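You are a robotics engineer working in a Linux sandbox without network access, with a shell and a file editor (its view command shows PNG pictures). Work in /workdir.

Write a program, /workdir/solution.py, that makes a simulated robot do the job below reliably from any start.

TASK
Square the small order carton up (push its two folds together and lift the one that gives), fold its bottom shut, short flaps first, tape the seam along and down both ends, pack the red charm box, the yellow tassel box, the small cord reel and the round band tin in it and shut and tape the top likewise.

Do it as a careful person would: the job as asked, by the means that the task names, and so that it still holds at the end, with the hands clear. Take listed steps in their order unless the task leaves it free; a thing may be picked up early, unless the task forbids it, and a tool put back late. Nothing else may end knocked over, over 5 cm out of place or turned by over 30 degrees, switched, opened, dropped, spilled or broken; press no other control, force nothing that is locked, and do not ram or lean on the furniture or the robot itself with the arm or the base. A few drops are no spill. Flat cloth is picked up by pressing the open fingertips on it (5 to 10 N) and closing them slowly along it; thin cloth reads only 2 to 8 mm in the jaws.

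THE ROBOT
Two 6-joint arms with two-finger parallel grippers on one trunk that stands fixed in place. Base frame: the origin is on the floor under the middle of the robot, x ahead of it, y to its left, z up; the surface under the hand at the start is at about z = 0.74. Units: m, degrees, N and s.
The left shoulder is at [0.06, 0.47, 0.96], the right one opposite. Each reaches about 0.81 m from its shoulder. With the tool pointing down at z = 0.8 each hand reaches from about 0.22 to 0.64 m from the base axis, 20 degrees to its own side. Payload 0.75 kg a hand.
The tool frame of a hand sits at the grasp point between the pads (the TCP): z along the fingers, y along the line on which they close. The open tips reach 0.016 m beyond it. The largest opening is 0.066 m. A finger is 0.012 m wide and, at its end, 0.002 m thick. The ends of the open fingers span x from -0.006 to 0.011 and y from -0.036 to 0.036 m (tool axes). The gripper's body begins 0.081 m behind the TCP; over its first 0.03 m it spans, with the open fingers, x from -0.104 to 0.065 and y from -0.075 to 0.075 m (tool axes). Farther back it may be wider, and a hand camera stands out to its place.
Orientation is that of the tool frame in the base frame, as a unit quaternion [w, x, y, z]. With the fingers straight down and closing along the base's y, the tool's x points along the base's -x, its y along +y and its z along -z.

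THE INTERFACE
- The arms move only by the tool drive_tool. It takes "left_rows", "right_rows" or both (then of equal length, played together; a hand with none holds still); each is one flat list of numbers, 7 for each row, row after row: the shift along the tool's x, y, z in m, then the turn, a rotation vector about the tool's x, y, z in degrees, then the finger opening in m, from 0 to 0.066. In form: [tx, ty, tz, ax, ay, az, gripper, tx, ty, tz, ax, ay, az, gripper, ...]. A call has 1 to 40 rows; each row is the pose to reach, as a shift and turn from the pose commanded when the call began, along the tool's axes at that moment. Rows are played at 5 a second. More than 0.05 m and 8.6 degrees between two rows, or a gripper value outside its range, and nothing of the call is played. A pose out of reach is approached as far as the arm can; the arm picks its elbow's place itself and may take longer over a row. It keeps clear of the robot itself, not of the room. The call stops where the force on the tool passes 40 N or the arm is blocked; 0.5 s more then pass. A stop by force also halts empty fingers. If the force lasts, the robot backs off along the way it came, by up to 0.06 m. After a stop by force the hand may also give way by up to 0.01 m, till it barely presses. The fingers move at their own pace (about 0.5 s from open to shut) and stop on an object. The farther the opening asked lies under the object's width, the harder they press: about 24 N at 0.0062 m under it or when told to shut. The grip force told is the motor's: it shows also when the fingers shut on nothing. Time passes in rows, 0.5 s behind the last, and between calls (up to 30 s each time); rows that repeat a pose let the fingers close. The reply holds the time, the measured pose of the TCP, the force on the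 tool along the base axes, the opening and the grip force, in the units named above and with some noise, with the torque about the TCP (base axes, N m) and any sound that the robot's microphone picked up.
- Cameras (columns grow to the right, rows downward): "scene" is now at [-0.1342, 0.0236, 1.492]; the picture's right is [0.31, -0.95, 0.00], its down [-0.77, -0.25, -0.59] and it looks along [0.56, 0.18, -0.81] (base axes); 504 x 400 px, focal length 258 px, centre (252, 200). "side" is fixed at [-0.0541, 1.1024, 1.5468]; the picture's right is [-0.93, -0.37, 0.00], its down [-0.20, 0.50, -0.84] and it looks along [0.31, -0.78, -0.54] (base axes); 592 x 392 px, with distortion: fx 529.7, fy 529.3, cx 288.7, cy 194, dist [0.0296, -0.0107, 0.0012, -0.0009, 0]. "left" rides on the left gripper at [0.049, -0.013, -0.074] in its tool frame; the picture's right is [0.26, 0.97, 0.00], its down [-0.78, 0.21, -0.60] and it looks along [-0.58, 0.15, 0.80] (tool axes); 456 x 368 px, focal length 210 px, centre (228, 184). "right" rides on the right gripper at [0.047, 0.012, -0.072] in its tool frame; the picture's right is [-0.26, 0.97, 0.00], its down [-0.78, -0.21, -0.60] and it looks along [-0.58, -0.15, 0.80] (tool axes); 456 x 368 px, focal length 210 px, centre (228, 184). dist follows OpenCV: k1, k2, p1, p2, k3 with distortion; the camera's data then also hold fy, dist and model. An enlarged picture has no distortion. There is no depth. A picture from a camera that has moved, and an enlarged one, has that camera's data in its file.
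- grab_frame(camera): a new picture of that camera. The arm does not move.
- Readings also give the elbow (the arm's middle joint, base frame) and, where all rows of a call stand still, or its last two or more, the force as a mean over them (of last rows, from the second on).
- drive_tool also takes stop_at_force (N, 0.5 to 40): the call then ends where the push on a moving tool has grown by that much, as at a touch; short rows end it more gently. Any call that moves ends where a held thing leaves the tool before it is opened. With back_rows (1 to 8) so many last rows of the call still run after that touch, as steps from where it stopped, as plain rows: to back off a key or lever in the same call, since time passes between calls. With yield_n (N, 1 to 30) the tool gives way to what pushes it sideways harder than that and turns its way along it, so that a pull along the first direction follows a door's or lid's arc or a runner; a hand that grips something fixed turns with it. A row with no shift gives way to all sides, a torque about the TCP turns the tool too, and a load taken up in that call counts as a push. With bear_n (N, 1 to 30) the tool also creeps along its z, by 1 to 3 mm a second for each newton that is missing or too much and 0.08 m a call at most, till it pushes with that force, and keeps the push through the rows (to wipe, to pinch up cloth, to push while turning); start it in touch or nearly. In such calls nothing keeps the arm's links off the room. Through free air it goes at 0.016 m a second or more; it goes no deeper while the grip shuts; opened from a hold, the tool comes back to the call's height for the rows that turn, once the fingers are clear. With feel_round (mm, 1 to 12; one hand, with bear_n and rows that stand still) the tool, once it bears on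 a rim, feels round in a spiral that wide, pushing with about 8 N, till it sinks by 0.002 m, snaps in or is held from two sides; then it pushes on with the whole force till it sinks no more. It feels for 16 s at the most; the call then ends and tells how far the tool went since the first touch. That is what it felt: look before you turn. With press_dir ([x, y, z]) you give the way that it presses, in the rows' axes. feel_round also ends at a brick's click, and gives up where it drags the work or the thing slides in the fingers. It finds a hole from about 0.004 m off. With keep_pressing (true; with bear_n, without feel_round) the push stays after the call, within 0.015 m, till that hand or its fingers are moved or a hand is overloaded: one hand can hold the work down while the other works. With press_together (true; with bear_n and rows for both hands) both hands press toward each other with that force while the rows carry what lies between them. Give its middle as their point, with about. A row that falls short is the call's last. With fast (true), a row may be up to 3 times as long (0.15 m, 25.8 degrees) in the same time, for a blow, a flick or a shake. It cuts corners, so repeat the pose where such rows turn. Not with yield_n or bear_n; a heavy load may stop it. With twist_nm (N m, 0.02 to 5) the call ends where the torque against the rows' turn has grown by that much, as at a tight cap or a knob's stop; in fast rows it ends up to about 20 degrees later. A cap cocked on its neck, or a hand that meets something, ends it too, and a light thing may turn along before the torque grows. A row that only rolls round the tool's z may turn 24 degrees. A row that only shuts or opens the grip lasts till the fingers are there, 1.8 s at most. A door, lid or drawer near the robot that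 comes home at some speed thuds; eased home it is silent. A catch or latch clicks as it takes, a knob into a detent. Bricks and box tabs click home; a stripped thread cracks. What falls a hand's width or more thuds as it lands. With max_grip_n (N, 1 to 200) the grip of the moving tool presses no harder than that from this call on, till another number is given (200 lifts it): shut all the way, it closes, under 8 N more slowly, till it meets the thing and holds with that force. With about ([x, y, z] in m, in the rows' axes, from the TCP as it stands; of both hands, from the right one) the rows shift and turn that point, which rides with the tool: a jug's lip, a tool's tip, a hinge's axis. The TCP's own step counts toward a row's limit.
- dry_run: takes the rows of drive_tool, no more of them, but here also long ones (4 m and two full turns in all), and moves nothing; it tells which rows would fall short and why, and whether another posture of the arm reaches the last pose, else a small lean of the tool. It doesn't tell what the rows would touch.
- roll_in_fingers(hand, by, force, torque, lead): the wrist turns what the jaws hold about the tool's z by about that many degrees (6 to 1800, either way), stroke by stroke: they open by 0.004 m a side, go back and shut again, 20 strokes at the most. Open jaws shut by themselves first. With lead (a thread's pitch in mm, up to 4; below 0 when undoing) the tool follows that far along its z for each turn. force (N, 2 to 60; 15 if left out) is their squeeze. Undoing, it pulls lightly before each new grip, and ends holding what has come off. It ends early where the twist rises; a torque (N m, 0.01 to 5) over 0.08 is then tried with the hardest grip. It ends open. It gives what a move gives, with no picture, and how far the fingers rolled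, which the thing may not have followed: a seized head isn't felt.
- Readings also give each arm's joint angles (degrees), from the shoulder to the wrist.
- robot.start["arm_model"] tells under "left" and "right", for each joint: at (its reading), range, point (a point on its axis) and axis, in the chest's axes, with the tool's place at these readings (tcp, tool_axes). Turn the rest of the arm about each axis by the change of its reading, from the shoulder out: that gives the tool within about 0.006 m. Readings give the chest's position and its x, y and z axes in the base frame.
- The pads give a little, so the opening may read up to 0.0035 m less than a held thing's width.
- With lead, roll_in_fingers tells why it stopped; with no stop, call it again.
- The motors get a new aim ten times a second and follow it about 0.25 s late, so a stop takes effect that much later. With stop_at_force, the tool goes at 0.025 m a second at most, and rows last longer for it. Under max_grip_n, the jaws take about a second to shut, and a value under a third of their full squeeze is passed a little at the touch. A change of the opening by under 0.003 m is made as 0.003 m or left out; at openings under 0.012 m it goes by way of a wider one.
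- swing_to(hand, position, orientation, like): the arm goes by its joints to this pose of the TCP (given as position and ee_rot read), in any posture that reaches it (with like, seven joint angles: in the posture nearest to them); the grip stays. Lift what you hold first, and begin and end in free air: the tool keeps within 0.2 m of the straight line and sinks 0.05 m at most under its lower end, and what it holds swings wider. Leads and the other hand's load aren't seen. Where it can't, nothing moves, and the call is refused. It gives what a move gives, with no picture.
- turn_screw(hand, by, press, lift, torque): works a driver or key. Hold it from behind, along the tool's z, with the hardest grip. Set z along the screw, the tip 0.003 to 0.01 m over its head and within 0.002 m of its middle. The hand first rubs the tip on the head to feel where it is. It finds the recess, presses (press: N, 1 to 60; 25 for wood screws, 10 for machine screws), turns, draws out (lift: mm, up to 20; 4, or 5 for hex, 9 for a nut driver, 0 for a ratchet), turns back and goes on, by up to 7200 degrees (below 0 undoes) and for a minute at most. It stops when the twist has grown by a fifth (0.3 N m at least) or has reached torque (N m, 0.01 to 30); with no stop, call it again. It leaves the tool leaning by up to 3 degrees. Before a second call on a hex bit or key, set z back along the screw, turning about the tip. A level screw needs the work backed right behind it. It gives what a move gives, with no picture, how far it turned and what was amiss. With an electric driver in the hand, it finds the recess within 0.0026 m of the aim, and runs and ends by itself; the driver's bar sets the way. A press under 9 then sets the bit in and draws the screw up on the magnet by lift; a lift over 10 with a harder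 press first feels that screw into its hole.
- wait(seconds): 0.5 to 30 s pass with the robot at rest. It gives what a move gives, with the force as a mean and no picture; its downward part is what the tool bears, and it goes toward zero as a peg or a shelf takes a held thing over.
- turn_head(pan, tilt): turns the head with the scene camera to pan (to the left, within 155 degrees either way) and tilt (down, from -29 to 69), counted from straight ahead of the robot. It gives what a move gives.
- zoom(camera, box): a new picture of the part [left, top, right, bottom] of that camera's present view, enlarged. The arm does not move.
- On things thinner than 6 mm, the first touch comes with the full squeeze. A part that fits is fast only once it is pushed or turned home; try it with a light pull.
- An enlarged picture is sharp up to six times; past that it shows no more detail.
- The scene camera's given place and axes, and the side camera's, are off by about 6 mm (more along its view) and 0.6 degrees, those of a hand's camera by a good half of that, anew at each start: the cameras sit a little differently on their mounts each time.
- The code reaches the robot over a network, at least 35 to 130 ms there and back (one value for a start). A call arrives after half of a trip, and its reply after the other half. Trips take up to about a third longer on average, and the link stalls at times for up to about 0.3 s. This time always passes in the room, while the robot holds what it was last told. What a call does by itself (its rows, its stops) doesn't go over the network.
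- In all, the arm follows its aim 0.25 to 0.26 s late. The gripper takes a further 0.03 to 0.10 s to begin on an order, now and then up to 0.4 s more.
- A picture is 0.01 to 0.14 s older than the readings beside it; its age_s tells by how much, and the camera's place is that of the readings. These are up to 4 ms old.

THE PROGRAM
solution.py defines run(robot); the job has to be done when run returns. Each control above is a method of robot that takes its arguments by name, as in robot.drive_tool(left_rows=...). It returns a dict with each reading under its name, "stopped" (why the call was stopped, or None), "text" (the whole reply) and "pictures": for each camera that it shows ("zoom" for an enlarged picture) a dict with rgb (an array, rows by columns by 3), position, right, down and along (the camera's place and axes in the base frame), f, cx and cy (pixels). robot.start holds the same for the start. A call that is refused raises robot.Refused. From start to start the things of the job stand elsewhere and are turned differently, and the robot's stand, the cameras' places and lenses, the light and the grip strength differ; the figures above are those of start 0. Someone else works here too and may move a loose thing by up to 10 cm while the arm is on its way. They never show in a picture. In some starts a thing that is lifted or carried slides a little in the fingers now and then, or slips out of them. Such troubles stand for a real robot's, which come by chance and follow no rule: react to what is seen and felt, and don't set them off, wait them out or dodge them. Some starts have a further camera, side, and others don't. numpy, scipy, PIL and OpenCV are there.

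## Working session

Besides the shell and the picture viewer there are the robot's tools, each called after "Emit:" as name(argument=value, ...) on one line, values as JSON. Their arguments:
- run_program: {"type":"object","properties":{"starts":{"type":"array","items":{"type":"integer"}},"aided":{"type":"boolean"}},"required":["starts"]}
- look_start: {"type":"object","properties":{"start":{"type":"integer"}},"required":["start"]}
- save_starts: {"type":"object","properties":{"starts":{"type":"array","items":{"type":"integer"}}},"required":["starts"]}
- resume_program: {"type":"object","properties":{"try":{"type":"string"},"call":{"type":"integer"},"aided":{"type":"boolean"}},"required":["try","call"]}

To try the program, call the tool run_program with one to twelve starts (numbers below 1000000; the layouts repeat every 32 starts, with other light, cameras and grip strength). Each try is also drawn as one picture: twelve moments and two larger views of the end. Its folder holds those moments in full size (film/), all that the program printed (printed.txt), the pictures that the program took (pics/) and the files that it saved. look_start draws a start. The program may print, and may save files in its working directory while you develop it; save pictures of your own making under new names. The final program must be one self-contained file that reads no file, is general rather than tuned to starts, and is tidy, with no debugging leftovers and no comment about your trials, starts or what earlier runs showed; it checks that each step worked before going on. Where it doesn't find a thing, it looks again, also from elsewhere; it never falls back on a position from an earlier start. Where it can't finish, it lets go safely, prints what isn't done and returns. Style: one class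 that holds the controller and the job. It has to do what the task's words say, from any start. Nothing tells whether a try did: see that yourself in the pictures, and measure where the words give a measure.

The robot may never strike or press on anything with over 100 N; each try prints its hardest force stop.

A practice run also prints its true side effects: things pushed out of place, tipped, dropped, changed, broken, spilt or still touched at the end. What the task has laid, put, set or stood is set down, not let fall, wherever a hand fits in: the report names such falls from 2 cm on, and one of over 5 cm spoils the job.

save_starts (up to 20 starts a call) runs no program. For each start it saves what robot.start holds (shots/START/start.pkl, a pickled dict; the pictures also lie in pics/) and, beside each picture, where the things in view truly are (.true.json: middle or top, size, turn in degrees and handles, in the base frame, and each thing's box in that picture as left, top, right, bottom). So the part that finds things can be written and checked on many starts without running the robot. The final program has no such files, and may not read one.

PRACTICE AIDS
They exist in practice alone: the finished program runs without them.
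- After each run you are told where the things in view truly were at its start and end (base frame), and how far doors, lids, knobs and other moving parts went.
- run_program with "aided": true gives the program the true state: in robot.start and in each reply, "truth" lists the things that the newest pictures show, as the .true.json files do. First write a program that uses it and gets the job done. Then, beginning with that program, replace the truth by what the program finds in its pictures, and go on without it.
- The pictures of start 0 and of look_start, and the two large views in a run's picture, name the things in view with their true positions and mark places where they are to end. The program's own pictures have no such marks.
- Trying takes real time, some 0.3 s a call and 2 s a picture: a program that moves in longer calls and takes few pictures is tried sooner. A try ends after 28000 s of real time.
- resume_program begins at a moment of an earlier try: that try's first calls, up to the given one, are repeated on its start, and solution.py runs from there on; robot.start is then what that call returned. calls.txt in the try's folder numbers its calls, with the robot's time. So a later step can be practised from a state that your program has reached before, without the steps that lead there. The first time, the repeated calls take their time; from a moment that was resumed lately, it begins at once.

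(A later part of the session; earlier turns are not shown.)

```bash
cd /workdir; ls; wc -l src/*.py dev/*.py; grep -n "def " src/job.py src/see.py src/ctrl.py | wc -l; grep -n "def " src/see.py src/job.py
```

```text
__pycache__
dev
final_096.py
mk.sh
mka.sh
mkd.sh
mkf.sh
pics
runs
shots
solution.py
src
src_old1
start0
tools
view
   226 src/ctrl.py
   121 src/eye.py
   176 src/geom.py
   862 src/job.py
   216 src/see.py
   153 dev/aided.py
   240 dev/base.py
    73 dev/d1.py
    55 dev/d2.py
    48 dev/devbase.py
    56 dev/devtools.py
    24 dev/e1.py
    41 dev/e10.py
    46 dev/e11.py
    39 dev/e12.py
    41 dev/e13.py
    42 dev/e14.py
    20 dev/e15.py
    40 dev/e16.py
    34 dev/e17.py
    26 dev/e18.py
    60 dev/e19.py
    32 dev/e2.py
    69 dev/e20.py
    76 dev/e21.py
    37 dev/e22.py
    28 dev/e23.py
    28 dev/e24.py
    35 dev/e25.py
    66 dev/e26.py
    26 dev/e3.py
    26 dev/e4.py
    42 dev/e5.py
    31 dev/e6.py
    44 dev/e7.py
    19 dev/e8.py
    38 dev/e9.py
    19 dev/p1.py
     7 dev/p5.py
     9 dev/p6.py
    37 dev/sq.py
  3308 total
127
src/see.py:4:    def picture(self, camera, box=None):
src/see.py:16:    def fingers(self, hand):
src/see.py:21:    def face(self, pan=0, tilt=50):
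src/see.py:25:    def look(self, point, reach):
src/see.py:32:    def foreground(self, view):
src/see.py:39:    def survey(self):
src/see.py:66:    def calibrate_head(self):
src/see.py:85:        def misfit(x):
src/see.py:92:    def calibrate_hand(self, hand):
src/see.py:110:    def fit_carton(self, view, flaps, guesses=None, slope=0.0, loose=False):
src/see.py:120:    def sight_carton(self, *guesses, **options):
src/see.py:129:    def find_carton(self):
src/see.py:137:    def locate_hands(self):
src/see.py:141:        def shift(x):
src/see.py:154:    def fit_thing(self, name, view, guesses):
src/see.py:167:    def sight(self, name, hand=None):
src/see.py:172:    def search(self, name):
src/see.py:183:    def find(self, name):
src/see.py:197:    def find_roller(self):
src/see.py:207:        def shape(*x):
src/job.py:38:def bending(angle):
src/job.py:43:def easel(foot, right, left):
src/job.py:51:    def __init__(self, robot):
src/job.py:73:    def obstacles(self):
src/job.py:81:    def both(self, ways, **options):
src/job.py:85:    def off_goal(self, hand):
src/job.py:88:    def free_hands(self):
src/job.py:91:    def park(self, *hands):
src/job.py:97:    def at(self, along, across, up=0.0):
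src/job.py:100:    def approach(self, ways):
src/job.py:111:    def retreat(self):
src/job.py:130:    def attempt(self, what, step):
src/job.py:147:    def pusher(self, tip, tilt, force=None):
src/job.py:152:    def lifter(self, tip, swivel, tilt, force=None, under=0.0):
src/job.py:157:    def lifter_tip(self):
src/job.py:160:    def touch_down(self, ways, right_tip):
src/job.py:168:    def touch_table(self, hand, tip):
src/job.py:177:    def strokes(self):
src/job.py:179:        def stroke(yaw):
src/job.py:188:    def turn_flat(self):
src/job.py:190:        def beside(turned, out, heights):
src/job.py:194:        def reaching(hand, tip):
src/job.py:210:    def flatten(self):
src/job.py:212:        def on_top(up, force=0.0):
src/job.py:223:    def square(self):
src/job.py:225:        def beside(up):
src/job.py:248:        def shove(shift):
src/job.py:252:        def opened(angle):
src/job.py:267:        def open_by(*angles):
src/job.py:297:        def leaning(angle, up):
src/job.py:313:    def clamp(middle, yaw, roll, left_tilt, right_tilt, right_roll, gap, force=0.0, out=0.0, twist=0.0):
src/job.py:320:    def carry(self, force, path, stance, flaps, place):
src/job.py:322:        def slack_in_clamp():
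src/job.py:330:        def raised(pose, up):
src/job.py:358:    def stand_up(self):
src/job.py:360:        def path():
src/job.py:370:    def slide(self, place, yaw, leeway=1.0):
src/job.py:372:        def pose(centre, yaw):
src/job.py:383:    def turn_over(self):
src/job.py:385:        def path():
src/job.py:398:    def fold_short_flaps(self):
src/job.py:400:        def astride(hand, tilt, gap, out, up, sway=0.0):
src/job.py:405:        def pair(*pose):
src/job.py:446:    def on_flap(self, side, along, angle, R, force=0.0, radius=0.071, out=0.003):
src/job.py:455:    def flap_is_down(self, pusher):
src/job.py:460:    def fold_near_flap(self):
src/job.py:462:        def hold(up, out, force=0.0):
src/job.py:466:        def push(angle, force=0.0, out=0.003):
src/job.py:488:    def near_flap_stands(self):
src/job.py:496:    def fold_far_flap(self):
src/job.py:497:        def push(angle, force=0.0, out=0.003):
src/job.py:500:        def brace(force=0.0, out=0.003):
src/job.py:520:    def hold_flaps_shut(self):
src/job.py:522:        def tent(angle, force=0.0, up=0.0):
src/job.py:535:    def flare_long_flaps(self):
src/job.py:537:        def brace(up, out, force=0.0):
src/job.py:540:        def pull(angle, force=0.0, radius=0.066, out=0.008):
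src/job.py:560:    def grasp(self, name, middle=None, like=None):
src/job.py:577:        def worth(way):
src/job.py:584:    def hover(self, name, height):
src/job.py:602:    def pick(self, name, lift):
src/job.py:619:    def put_down(self, hand, way, place, lift):
src/job.py:627:    def put_back(self, hand):
src/job.py:632:    def free_room(self, name, middle):
src/job.py:648:    def make_room(self):
src/job.py:650:        def room(place, yaw):
src/job.py:679:    def pack(self, name):
src/job.py:707:    def lies_inside(self, name):
src/job.py:716:    def roller_at(self, along, up, lean, force=(0, 0)):
src/job.py:726:    def roll(self, *poses, **options):
src/job.py:730:    def roll_on_wall(self, side, lean, start, end):
src/job.py:734:        def beyond():
src/job.py:752:    def lay_tape(self):
src/job.py:754:        def feasible(side, lean):
src/job.py:760:        def stray():
src/job.py:803:    def tape_shows(self, view, points):
src/job.py:814:    def check_tape(self):
src/job.py:825:    def seal(self):
src/job.py:844:    def plan(self):
src/job.py:845:        def shutting(side):
src/job.py:853:    def run(self):
```

```bash
cd /workdir; sed -n 1,445p src/job.py
```

```text
DOWN = aim(0, 0, 180)
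FOLD = 0.205  # half the length of the flat carton
END, WALL = 0.122, 0.0868  # half the outer length and width of the squared carton
RIM = {'bottom': 0.927, 'top': 0.843}  # height of the walls' upper edge, by the side that is up
FOLDING = vec(0.385, 0.025, 0), 100.0  # where the carton stands, and its yaw
TURNING = vec(0.376, -0.095, 0), 100.0
TAPING = (vec(0.372, -0.122, 0), 142.5), (vec(0.374, -0.11, 0), 143.5), (vec(0.376, -0.098, 0), 145.0), (vec(0.38, -0.085, 0), 148.0)
RED, YELLOW, REEL, TIN, GUN = 'red charm box', 'yellow tassel box', 'small cord reel', 'round band tin', 'tape gun'
SIZE = {RED: vec(0.11, 0.052, 0.036), YELLOW: vec(0.125, 0.045, 0.032), REEL: vec(0.054, 0.054, 0.038),
        TIN: vec(0.054, 0.054, 0.03), GUN: vec(0.307, 0.125, 0.058)}
HAND = {RED: 'left', YELLOW: 'left', REEL: 'right', TIN: 'right', GUN: 'right'}
GIRTH = {RED: 0.052, YELLOW: 0.045, REEL: 0.054, TIN: 0.054, GUN: 0.022}  # where the fingers take it
GRASP_HEIGHT = 0.027
# The tape gun's axes run from handle to roller, to the left and up, as it lies on the table.
ROLL = vec(0.0345, 0.009, 0)  # from the middle of the gun
ROLLER = vec(0.1415, -0.053, 0)
HANDLE = vec(-0.039, -0.017, 0)
GUN_TOOL = frame(vec(sin(50), 0, -cos(50)), -Y)  # the hand, once the gun has sagged against it
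GUN_TCP = vec(-0.19, 0.0353, -0.008)  # from the roller
GUN_LEVEL = 0.77
SHAPE = {**{name: [cuboid((*-SIZE[name][:2] / 2, TABLE), (*SIZE[name][:2] / 2, TABLE + SIZE[name][2]))] for name in (RED, YELLOW)},
         REEL: [drum(0.027, 0.776, 0.778), drum(0.023, 0.742, 0.776), drum(0.027, 0.74, 0.742)], TIN: [drum(0.023, 0.77, 0.77)],
         GUN: [drum(0.0545, 0.746, 0.794, ROLL), drum(0.0125, 0.746, 0.794, ROLLER), cuboid((-0.1535, -0.0275, 0.751), (-0.0315, -0.0065, 0.787)),
               np.array([(x, y, z) for x, y in ((0.083, 0.034), (0.131, -0.059)) for z in (0.746, 0.794)])]}
GUN_PARTS = [(ROLL, turned, vec(0.05, 0.029, 0.025)) for turned in (0, 60, 120)] + [(vec(-0.0925, -0.017, 0), 0, vec(0.061, 0.011, 0.018)),
                                                                                     (vec(0.112, -0.015, 0), -63, vec(0.06, 0.012, 0.025))]
TINT = {RED: ['red'], YELLOW: ['yellow'], REEL: ['white', 'red'], TIN: ['blue'], GUN: ['red', 'orange', 'yellow']}
LOAD = {name: [(x * (SIZE[name][0] - 0.05) / 2, 0, 0.005, 0.032) for x in (-1, 0, 1)] for name in (RED, YELLOW, REEL, TIN)}
LOAD[GUN] = [(*GUN_TOOL.T @ (vec(x, y, 0) - GUN_TCP), radius) for x, y, radius in ((0, 0, 0.035), (-0.05, 0.02, 0.04), (-0.107, 0.062, 0.06), (-0.28, 0.036, 0.025))]
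PACKING = {YELLOW: (0.03, 0.036, 0, 22), RED: (0.016, -0.028, 0, -8), TIN: (0.05, 0.025, 0.035, 14), REEL: (0.002, -0.028, 0.036, 0)}  # u, n, height, lean
PLATFORM = cuboid((-0.1, -0.7, 0.83), (0.186, 0.7, 0.83))
SPRUNG = 53.0  # the angle to which a folded long flap springs back
FLAT = 4.0  # the angle between the walls of the flat carton


def bending(angle):
    """The force that folds a long flap, by its angle."""
    return np.interp(angle, [-30, 0, 10, 35, 60], [3, 6, 9.5, 9.5, 7])


def easel(foot, right, left):
    """The box round a board that leans back from its foot at this x."""
    return vec(foot, (right + left) / 2, TABLE) + turn(Y, 14) @ (0.15, 0, 0.1), turn(Y, 14), vec(0.15, (left - right) / 2, 0.2)


class Job:
    """Squares, shuts, tapes and packs the carton. Its axes are u, along it to the left, and n, across it and away."""

    def __init__(self, robot):
        self.robot, self.now = robot, robot.start
        self.sent, self.goal, self.lead, self.strain = {}, {}, {}, {}
        self.offset = {hand: (np.zeros(3), np.eye(3)) for hand in HANDS}
        self.error = {hand: np.zeros(3) for hand in HANDS}
        for hand in HANDS:
            self.rebase(hand)
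        self.gap = {hand: OPEN for hand in HANDS}
        self.held = {hand: None for hand in HANDS}
        self.miss = {}  # how far, in its own axes, a hand was found to lie from where it reads
        self.failures = 0  # of the present step
        self.pressing = False  # whether the left hand keeps the flaps shut
        self.mount = {camera: np.zeros(6) for camera in ('scene', *HANDS)}
        self.stance, self.centre, self.yaw = 'lying', vec(0.42, 0, TABLE), 90.0
        self.skew, self.flaps = FLAT, (0, 0, 0)  # the angles of the walls, and of the near, far and short flaps
        self.things = {}  # middle and yaw of what lies on the table
        self.leaflet = easel(0.6, -0.45, 0.35)
        self.edge, self.wall = 0.22, -0.6  # x of the table's near edge, and y of the wall on its right
        self.taping, self.gun_tcp, self.gun_rest = TAPING[0], GUN_TCP, None
        self.brink = {1: 0.014, -1: 0.014}  # the heights, as read, at which the roller tips over the near and far ends
        self.drift = -0.006 * heading(self.taping[1] - 90)  # by which the roller strays from its readings between the far end and the near one
#CTRL
    def obstacles(self):
        boxes = [block((0.15, -1, 0), (1.2, 1, TABLE)), block((-0.4, -0.7, 0), (0.18, 0.7, 0.83)), self.leaflet,
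                 block((0.6, 0.25, 0.7), (0.9, 0.65, 0.88)), block((-0.5, -1.5, 0), (1.2, self.wall, 2))]
        near, far, short = self.flaps
        half = np.abs(carton(self.stance, self.skew, min(near, SPRUNG) or -6, min(far, SPRUNG), short) - TABLE * Z).max((0, 1))
        boxes.append((vec(*self.centre[:2], TABLE), turn(Z, self.yaw), half))
        return boxes + [(middle, turn(Z, yaw), SIZE[name] / 2) for name, (middle, yaw) in self.things.items()]

    def both(self, ways, **options):
        """Moves both hands through a list of (left, right) waypoints."""
        return self.go(left=[w[0] for w in ways], right=[w[1] for w in ways], **options)

    def off_goal(self, hand):
        return self.pose(hand)[0] - self.goal[hand].p

    def free_hands(self):
        return [hand for hand in HANDS if not self.held[hand] and not (hand == 'left' and self.pressing)]

    def park(self, *hands):
        for hand in hands:
            home = Way(vec(0.33, 0.4 * SIDE[hand], 1.12), DOWN)
            if norm(self.goal[hand].p - home.p) > 0.01:
                self.travel(hand, home)

    def at(self, along, across, up=0.0):
        return self.centre + heading(self.yaw) * along + heading(self.yaw - 90) * across + Z * up

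    def approach(self, ways):
        """Brings both hands to the waypoints that a function gives for the carton, following it if it has been moved."""
        for _ in range(3):
            for hand, way in zip(HANDS, ways()):
                self.travel(hand, way)
            before = self.centre, self.yaw, self.skew
            if not self.sight_carton() or norm(self.centre - before[0]) < 0.015 and abs(self.yaw - before[1]) < 5:
                self.centre, self.yaw, self.skew = before
                return
        raise Trouble('the carton does not stay where it is')

    def retreat(self):
        """Lets go of everything: puts back what the hands hold, and draws them back along their fingers."""
        self.pressing, ways = False, {}
        for hand in HANDS:
            p, R = self.pose(hand)
            if not self.held[hand]:
                self.offset[hand] = np.zeros(3), np.eye(3)
                if self.width(hand) > self.gap[hand] + 0.006:
                    self.grip(hand, OPEN)
            if self.clearance(hand, self.joints(hand), self.obstacles())[0] < 0.02:
                ways[hand] = Way(p, R), Way(p + (0.1 * Z if self.held[hand] else 0.03 * Z - 0.06 * R[:, 2]), R)
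        if ways:
            self.go(step=0.015, **ways)
        self.park(*self.free_hands())
        for hand in HANDS:
            if self.held[hand]:
                self.put_back(hand)
                self.park(hand)

    def attempt(self, what, step):
        """Does a step; where it fails, the hands let go and it begins anew, a little differently each time."""
        for left, self.failures in zip(range(7, -1, -1), (0, 1, 2, 3, 4, 1, 2, 3)):
            try:
                if self.failures:
                    self.retreat()
                if self.failures and self.things:
                    self.find_carton()
                return step()
            except Trouble as trouble:
                self.note('trouble', str(trouble))
                if not left:
                    raise
                print(f'Trying again to {what}, because {trouble}.')
#SEE
    # ---------------------------------------------------------------- squaring

    def pusher(self, tip, tilt, force=None):
        """The left fingertips, side by side against the left fold."""
        cant = (0, 3, -3, 0, 5)[self.failures]  # both tips have to get down to the lower layer
        return tip_at(tip, turn(Z, self.yaw - 90) @ turn(Y, cant) @ turn(X, -tilt) @ frame(-Z, X), 0.04, force)

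    def lifter(self, tip, swivel, tilt, force=None, under=0.0):
        """The lower right fingertip against the right fold, slanted under it; unswivelled, the upper one reaches over the carton."""
        R = turn(heading(self.yaw - 90), under) @ turn(Z, self.yaw - 90 + swivel) @ turn(X, tilt) @ DOWN
        return Way(tip - TIP * R[:, 2] + R[:, 1] * OPEN / 2 + heading(self.yaw) * 0.008 * sin(swivel), R, OPEN, force, tip)

    def lifter_tip(self):
        return self.tip('right') - self.pose('right')[1][:, 1] * OPEN / 2

    def touch_down(self, ways, right_tip):
        """Sets both hands on the table, at the waypoints that a function gives by height; returns the heights that the fingertips read."""
        self.approach(partial(ways, 0.08))
        self.both([ways(0.05)], step=0.012)
        self.settle(*HANDS)
        self.both([ways(0.024)], step=0.012)
        return vec(self.touch_table('left', partial(self.tip, 'left')), self.touch_table('right', right_tip))

    def touch_table(self, hand, tip):
        """Lowers a hand till it bears on the table; returns the height that its fingertip then reads."""
        for _ in range(2):
            self.press(hand, 5, rows=12)
            self.note('touch', tip()[2])
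            if tip()[2] < TABLE + 0.012:
                return tip()[2]
        raise Trouble(f'the {hand} hand did not get down to the table')

    def strokes(self):
        """The strokes that bring the flat carton's folds within the hands' reach: the yaw before, the turn, and the left fingertip's spot."""
        def stroke(yaw):
            spots = [side * vec(along, across * np.sign(by), 0) for along, across in ((-0.07, 0.135), (FOLD, 0.1)) for side in (1, -1)]
            return yaw, by, max(spots, key=lambda spot: min(y - 20 * abs(x) for x, y, _ in (turn(Z, yaw + turned) @ spot for turned in (0, by))))

        if 76 < self.yaw < 115:
            return []
        yaws, by = np.linspace(self.yaw, 90, int(abs(90 - self.yaw) / 25) + 1, endpoint=False, retstep=True)
        return [stroke(yaw) for yaw in yaws]

    def turn_flat(self):
        """Turns the flat carton on the table between two fingertips at opposite spots of its edge."""
        def beside(turned, out, heights):
            arm = turn(Z, self.yaw + turned) @ (spot + out * unit(spot))
            return [reaching(hand, vec(*(self.centre + SIDE[hand] * arm)[:2], height)) for hand, height in zip(HANDS, heights)]

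        def reaching(hand, tip):
            outward = (tip - shoulder(hand)) * (1, 1, 0)
            return tip_at(tip, turn(heading(azimuth(outward) - 90), np.interp(norm(outward), [0.42, 0.68], [0, 25])) @ DOWN, 0.0)

        for _ in range(10):
            if not self.strokes():
                return self.park(*HANDS)
            _, by, spot = self.strokes()[0]
            ground = self.touch_down(lambda up: beside(0, 0.025, [TABLE + up] * 2), partial(self.tip, 'right'))
            self.both([beside(0, 0.025, ground + 0.004)] + [beside(turned, 0.003, ground + 0.004) for turned in np.linspace(0, by, 6)], step=0.008, hold=2)
            self.note('turned', by)
            self.both([beside(by, 0.025, ground + up) for up in (0.006, 0.07)], step=0.012)
            self.yaw += by
            self.find_carton()
        raise Trouble('the flat carton does not turn')

    def flatten(self):
        """Presses a half open carton flat again."""
        def on_top(up, force=0.0):
            return tip_at(self.at(-0.02, 0, up), aim(azimuth(self.centre - shoulder(hand)), 20, 180), OPEN, -force * Z)

        hand = 'left' if self.centre[1] > 0.02 else 'right'
        self.travel(hand, on_top(0.05 + 0.173 * sin(self.skew)))
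        self.go(step=0.012, **{hand: on_top(0.014, 6)})
        self.call('wait', seconds=12)
        self.go(**{hand: on_top(0.12)})
        self.skew = FLAT
        self.find_carton()

    def square(self):
        """Pushes the folds together, lifts the right one and bends the walls past square, so that they spring back to it."""
        def beside(up):
            return self.pusher(self.at(FOLD + 0.02, 0, up), 12), self.lifter(self.at(-FOLD - 0.018, 0, up), swivel, 22)

        if self.failures and self.skew < 8:
            self.sight_carton([(self.yaw, FLAT), (self.yaw, 18)])
        if self.skew > 66:
            return
        if self.skew > 8:
            self.flatten()
        if self.failures:
            self.make_room()
        swivel = next((s for s in range(-85, -45, 4) if 0 < posture('right', *self.lifter(self.at(0.03 - FOLD, 0), s, 22)[:2])[5] < 160), -45)
        ground = self.touch_down(beside, self.lifter_tip)
        u, yaw = heading(self.yaw), self.yaw
        fence, ram = self.goal['left']._replace(at=self.tip('left')), moved(self.goal['right'], 0.003 * Z)  # a fingertip that drags digs in
        self.both([(fence, ram)] + [(fence._replace(force=-push * u - 7 * Z), tip_at(ram.p + TIP * ram.R[:, 2] + 0.04 * u, ram.R, None, push * u))
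                                    for push in range(0, 14, 2)], step=0.005, hold=3)
        left, right = (vec(*tip[:2], height) for tip, height in zip((self.tip('left'), self.lifter_tip() + 0.008 * u), ground))
        self.note('folds', (left - self.centre) @ u, (right - self.centre) @ u, ground)
        if abs((left - right) @ u - 2 * FOLD - 0.008) > 0.022:
            raise Trouble('the fingertips missed the folds')
        slide, more = np.clip((left - 0.125 * u)[1] - 0.01, 0, 0.18), 0.0

        def shove(shift):
            self.both([(self.pusher(left + s + 0.003 * Z, 12, -9 * u), self.lifter(right + s + 0.003 * Z, swivel, 22, 9 * u)) for s in (0, shift)], step=0.01, hold=2)
            self.centre = self.centre + shift

        def opened(angle):
            """The fold gives only where the fingers bear near its crease, so at first they rock.

            Once the left wall is steep, the left fingertips leave the table and the carton slides to the right."""
            rock = 1 + 0.15 * self.failures
            tilt = np.interp(angle, [30, 48, 85], [12, 16, 42]) + rock * np.interp(angle, [2, 4.5, 5, 6], [0, 5, 5, 0])
            under = rock * np.interp(angle, [1, 5, 6, 12], [0, 7, 7, 0])
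            shift = u * np.interp(angle, [56, 70], [0, -slide])
            rise = np.interp(angle, [44, 56, 70], [0, 0.008, 0.014])
            across, down = unit(vec(0.24 + 0.17 * cos(angle), 0.17 * sin(angle)))
            push = min(22 + self.failures, 3.4 / (sin(angle) * across - cos(angle) * down)) + more
            fold = right + shift + u * 0.17 * (1 - cos(angle)) + Z * (0.17 * sin(angle) + np.interp(angle, [40, 85], [0.002, -0.018]))
            return (self.pusher(left + shift + rise * (Z - 0.3 * u), tilt, -push * across * u + Z * np.interp(angle, [17, 44], [-7, 0])),
                    self.lifter(fold, np.interp(angle, [25, 70], [swivel, 0]), np.interp(angle, [60, 85], [22, 30]), push * (across * u - down * Z), under))

        def open_by(*angles):
            """Returns by how much the hands stay farther apart than they should."""
            self.both([opened(a) for a in angles], step=0.012, hold=1)
            self.note('opened', angles[-1], more)
            lag = (self.off_goal('left') - self.off_goal('right')) @ u
            if abs(lag) > 0.035:
                raise Trouble('a fingertip slipped off its fold')
            return lag

        nearest = self.centre[0] - 0.135 * abs(sin(yaw)) - FOLD * abs(cos(yaw))
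        if nearest < 0.188:
            shove((0.215 - nearest) * X)
            raise Trouble("the carton lay too far under the robot's platform to open")
        open_by(0.1, 0.2, 0.5, 1, *np.arange(2, 6.1, 0.5), 6, 6, 7, 8, 10, 12, 17, 22, 25)
        shut = self.sight_carton([(yaw, 25), (yaw, FLAT)], slope=0.175) and self.skew < 12
        self.yaw = yaw
        if shut:
            open_by(17, 12, 1)
            shove(-0.024 * u)
            raise Trouble('the fold did not give')
        lag = open_by(30, 37, 44, 50, 56)
        for angles in ((63, 70), (78, 85), (85,), (85,)):
            more = np.clip(more + 170 * lag, -1.5, 7)
            lag = open_by(*angles)
        self.press('right', 12, keep_pressing=True)
        self.go(step=0.02, left=[moved(self.goal['left'], shift) for shift in (0.02 * u + 0.015 * Z, 0.12 * u + 0.2 * Z - 0.06 * X)])
        self.rebase('right')
        corner = self.lifter_tip() + 0.005 * u
        height = corner[2] - TABLE - 0.002

        def leaning(angle, up):
            tip = corner - u * height * cos(angle) + Z * (height * (sin(angle) - 1) + up)
            return self.lifter(tip, 0, np.interp(angle, [114, 140], [30, 35]), None if up else Z * np.interp(angle, [96, 114, 125], [-15, -10, -5]))

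        self.centre, self.skew = vec(*(left - (slide + 0.12) * u)[:2], TABLE), 86
        self.go(step=0.01, hold=1, right=[leaning(a, 0) for a in (92, 96, 102, 108, 114, 122, 130, 139)])
        self.note('leaning')
        self.call('wait', seconds=10)
        self.go(step=0.015, right=[leaning(a, 0.01) for a in range(130, 60, -10)] + [moved(leaning(70, 0.05), -0.05 * u)])
        self.find_carton()
        if self.skew <= 66:
            raise Trouble('the carton sank back')

    # ---------------------------------------------------------------- carrying the carton

    @staticmethod
    def clamp(middle, yaw, roll, left_tilt, right_tilt, right_roll, gap, force=0.0, out=0.0, twist=0.0):
        """Fingertips against both ends: the open left ones steer the carton, and the shut right ones are its pivot."""
        u = heading(yaw)
        reach = u * (END + 0.003 + out)
        return (tip_at(middle + reach, turn(Z, twist) @ turn(u, roll) @ aim(yaw + 180, left_tilt, 180), gap, -force * u),
                tip_at(middle - reach, aim(yaw, right_tilt, right_roll), 0.0, force * u))

    def carry(self, force, path, stance, flaps, place):
        """Clamps the carton by its ends and takes it along a path of the clamp, after which it has a new stance, flaps and place."""
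        def slack_in_clamp():
            """Checks that the carton is between the hands; returns how much farther in than expected each finds its end."""
            self.note('clamped')
            across = self.tip('left') - self.tip('right')
            if abs(norm(across) - 2 * END - 0.008) > 0.03:
                raise Trouble('the hands do not hold the carton by its ends')
            return (self.off_goal('right') - self.off_goal('left')) @ unit(across) / 2

        def raised(pose, up):
            return pose[0] + up * Z, *pose[1:]

        self.approach(lambda: [way._replace(gap=0.06) for way in self.clamp(*raised(path()[0], 0.03), out=0.035)])
        self.locate_hands()
        *poses, last = path()
        lifts, out, twist = stance != self.stance, 0.0, 0
        poses.append(raised(last, 0.027 * lifts))
        self.both([self.clamp(*poses[0], out=0.02)])
        self.settle(*HANDS)
        self.both([self.clamp(*poses[0], force=force)], step=0.005, hold=2)
        for start, end in zip(poses, poses[1:]):
            out = np.clip(out - slack_in_clamp(), -0.01 * lifts, 0)
            if end is poses[-1]:
                self.stance, self.flaps, self.centre, self.yaw, self.skew = stance, flaps, vec(*place[:2], RIM[stance]), last[1], 90
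            self.both([self.clamp(*[a + (b - a) * s for a, b in zip(start, end)], force=force, out=out) for s in np.arange(7) / 6], step=0.02)
        if lifts:
            last = raised(last, 0.009 * self.lower([dict(zip(HANDS, self.clamp(*raised(last, up), force=force, out=out))) for up in (0.018, 0.009, 0)]))
        slack_in_clamp()
        down = raised(last, -0.004)
        for _ in range(5):
            self.both([self.clamp(*down, force=6, twist=twist)], step=0.005, hold=2)
            if stance == 'top' or flaps[2] or not self.sight_carton() or abs(self.skew - 88) < 2 or abs(self.yaw - last[1]) > 12:
                break
            twist = np.clip(twist + self.skew - 88, -24, 24)  # the left wall turns with the left hand, which trues the corners
        self.both([self.clamp(*pose, out=out, twist=twist) for pose, out in ((last, 0.01), (last, 0.03), (raised(last, 0.03), 0.04))], step=0.012)
        self.find_carton()

    def stand_up(self):
        """Rolls the lying carton a quarter turn onto its top flaps."""
        def path():
            start, end = self.at(0, 0, 0.1235), place + 0.877 * Z + heading(yaw - 90) * 0.035
            tilt = np.interp(self.yaw, [68, 80], [100, 90])
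            poses = [(start, self.yaw, 90, tilt, 78), (start + 0.13 * Z, self.yaw, 90, tilt, 82), (end + 0.09 * Z, yaw, 180, 90, 82), (end, yaw, 180, 104, 82)]
            return [(*pose, pose[2] - 225, 0.06) for pose in poses]

        place, yaw = FOLDING
        if self.stance == 'lying':
            self.carry(10, path, 'bottom', self.flaps, place)

    def slide(self, place, yaw, leeway=1.0):
        """Slides the standing carton along the table and turns it, till it stands square at a place."""
        def pose(centre, yaw):
            if self.stance == 'bottom' and not self.flaps[2]:  # it shears easily, so the fingers must be square to its ends
                return vec(*centre[:2], 0.877), yaw, 180, 104, 82, -45, 0.06
            tilt, nearer = (14, 0.01) if self.flaps[2] else (62, 0.02)
            return vec(*centre[:2], RIM[self.stance] - 0.02) - heading(yaw - 90) * nearer, yaw, 0, tilt, tilt, 180, 0.06

        for _ in range(3):
            if max(norm((self.centre - place)[:2]) / 0.014, abs(self.yaw - yaw) / 3.5) < leeway and (self.flaps[2] or abs(self.skew - 90) < 3.5):
                return
            self.carry(8, lambda: [pose(self.centre, self.yaw), pose(place, self.yaw), pose(place, yaw)], self.stance, self.flaps, place)

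    def turn_over(self):
        """Turns the carton from its top flaps onto its taped bottom."""
        def path():
            start, high = self.at(0, 0, -0.075), place + 0.96 * Z
            poses = [(start, self.yaw, 180, 112, 80), (start + 0.03 * Z, self.yaw, 180, 100, 82), (high, yaw, 180, 90, 82),
                     (high, yaw, 90, 90, 82), (high, yaw - 5, 0, 90, 82), (place + 0.816 * Z, yaw - 5, 0, 79, 63)]
            return [(*pose, pose[2] - 90, 0.035) for pose in poses]

        place, yaw = FOLDING
        if self.stance == 'bottom':
            self.slide(*TURNING)
            self.carry(12, path, 'top', (0, 0, 0), place)

    # ---------------------------------------------------------------- flaps

    def fold_short_flaps(self):
        """Each hand braces an end wall with one finger and bends its flap in with the other, far enough for it to stay flat."""
        def astride(hand, tilt, gap, out, up, sway=0.0):
            slant = 11 * (self.stance == 'bottom')  # toward the side on which the fingertips grip, or the open carton shears away
            R = aim(self.yaw + 90 + 90 * SIDE[hand], tilt, 90 * SIDE[hand]) @ turn(Y, slant)
            return tip_at(self.at(SIDE[hand] * (END + out), SIDE[hand] * sway, up) + R[:, 1] * np.sign(R[2, 1]) * gap / 2, R, gap)

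        def pair(*pose):
            return [astride(hand, *pose) for hand in HANDS]

        self.slide(*FOLDING, 2.6)
        self.approach(partial(pair, 62, OPEN, 0.055, 0))
        self.locate_hands()
        bent, stood = pair(35, OPEN, 0.004, -0.04), (self.centre, self.yaw, self.skew, self.flaps)
        self.both([pair(62, OPEN, 0.045, -0.002), pair(62, OPEN, 0.033, -0.002), pair(60, OPEN, 0.012, -0.004), pair(50, OPEN, 0.004, -0.015)], step=0.012)
        self.flaps = *self.flaps[:2], max(self.flaps[2], 48)
        astray = not self.sight_carton([(self.yaw + turned, 90 + turned) for turned in (0, -25, 25)], loose=True)
        astray = astray or norm(self.centre - stood[0]) > 0.025 or abs(self.yaw - stood[1]) > 12
        self.centre, self.yaw, self.skew, self.flaps = stood
        if astray:
            self.both([pair(50, OPEN, 0.04, 0.03)], step=0.015)
            raise Trouble('the carton gave way instead of its short flaps')
        for sway in (0.012, 0.018, 0.024, None):
            jammed = self.lower([dict(zip(HANDS, pair(tilt, OPEN, 0.004, up))) for tilt, up in ((45, -0.023), (40, -0.032), (35, -0.04))])
            jammed = jammed or (self.off_goal('left') - self.off_goal('right')) @ heading(self.yaw) > 0.024
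            self.note('shorts in')
            if not jammed or not sway:
                break
            self.both([pair(45, OPEN, 0.006, -0.023, side * sway) for side in (0, 1, -1, 0)], step=0.012)  # lets the flaps true the corners
        if not jammed:
            free = HANDS if self.stance == 'bottom' else ('right',)  # the packed things lie under the left top flap
            urged = []
            for gap in (0.045, 0.045, 0.02, 0.02, 0.02, 0.02):
                done = self.go(step=0.008, hold=4, **{hand: astride(hand, 28, gap, 0.003, -0.05) for hand in free})
                high = [hand for hand in free if self.off_goal(hand)[2] > 0.007 and urged.count(hand) < 2]
                if done and not high and max(map(self.width, free)) < 0.025:
                    break
                for hand in high:
                    self.anchor(hand)
                urged += high
            self.note('shorts bent')
            self.call('wait', seconds=12)
            self.flaps = *self.flaps[:2], 92
        self.both([bent] * (not jammed) + [pair(50, OPEN, 0.01, 0), pair(50, OPEN, 0.04, 0.03)], step=0.015)
        if jammed:
            raise Trouble('the short flaps jam')
        self.find_carton()
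```

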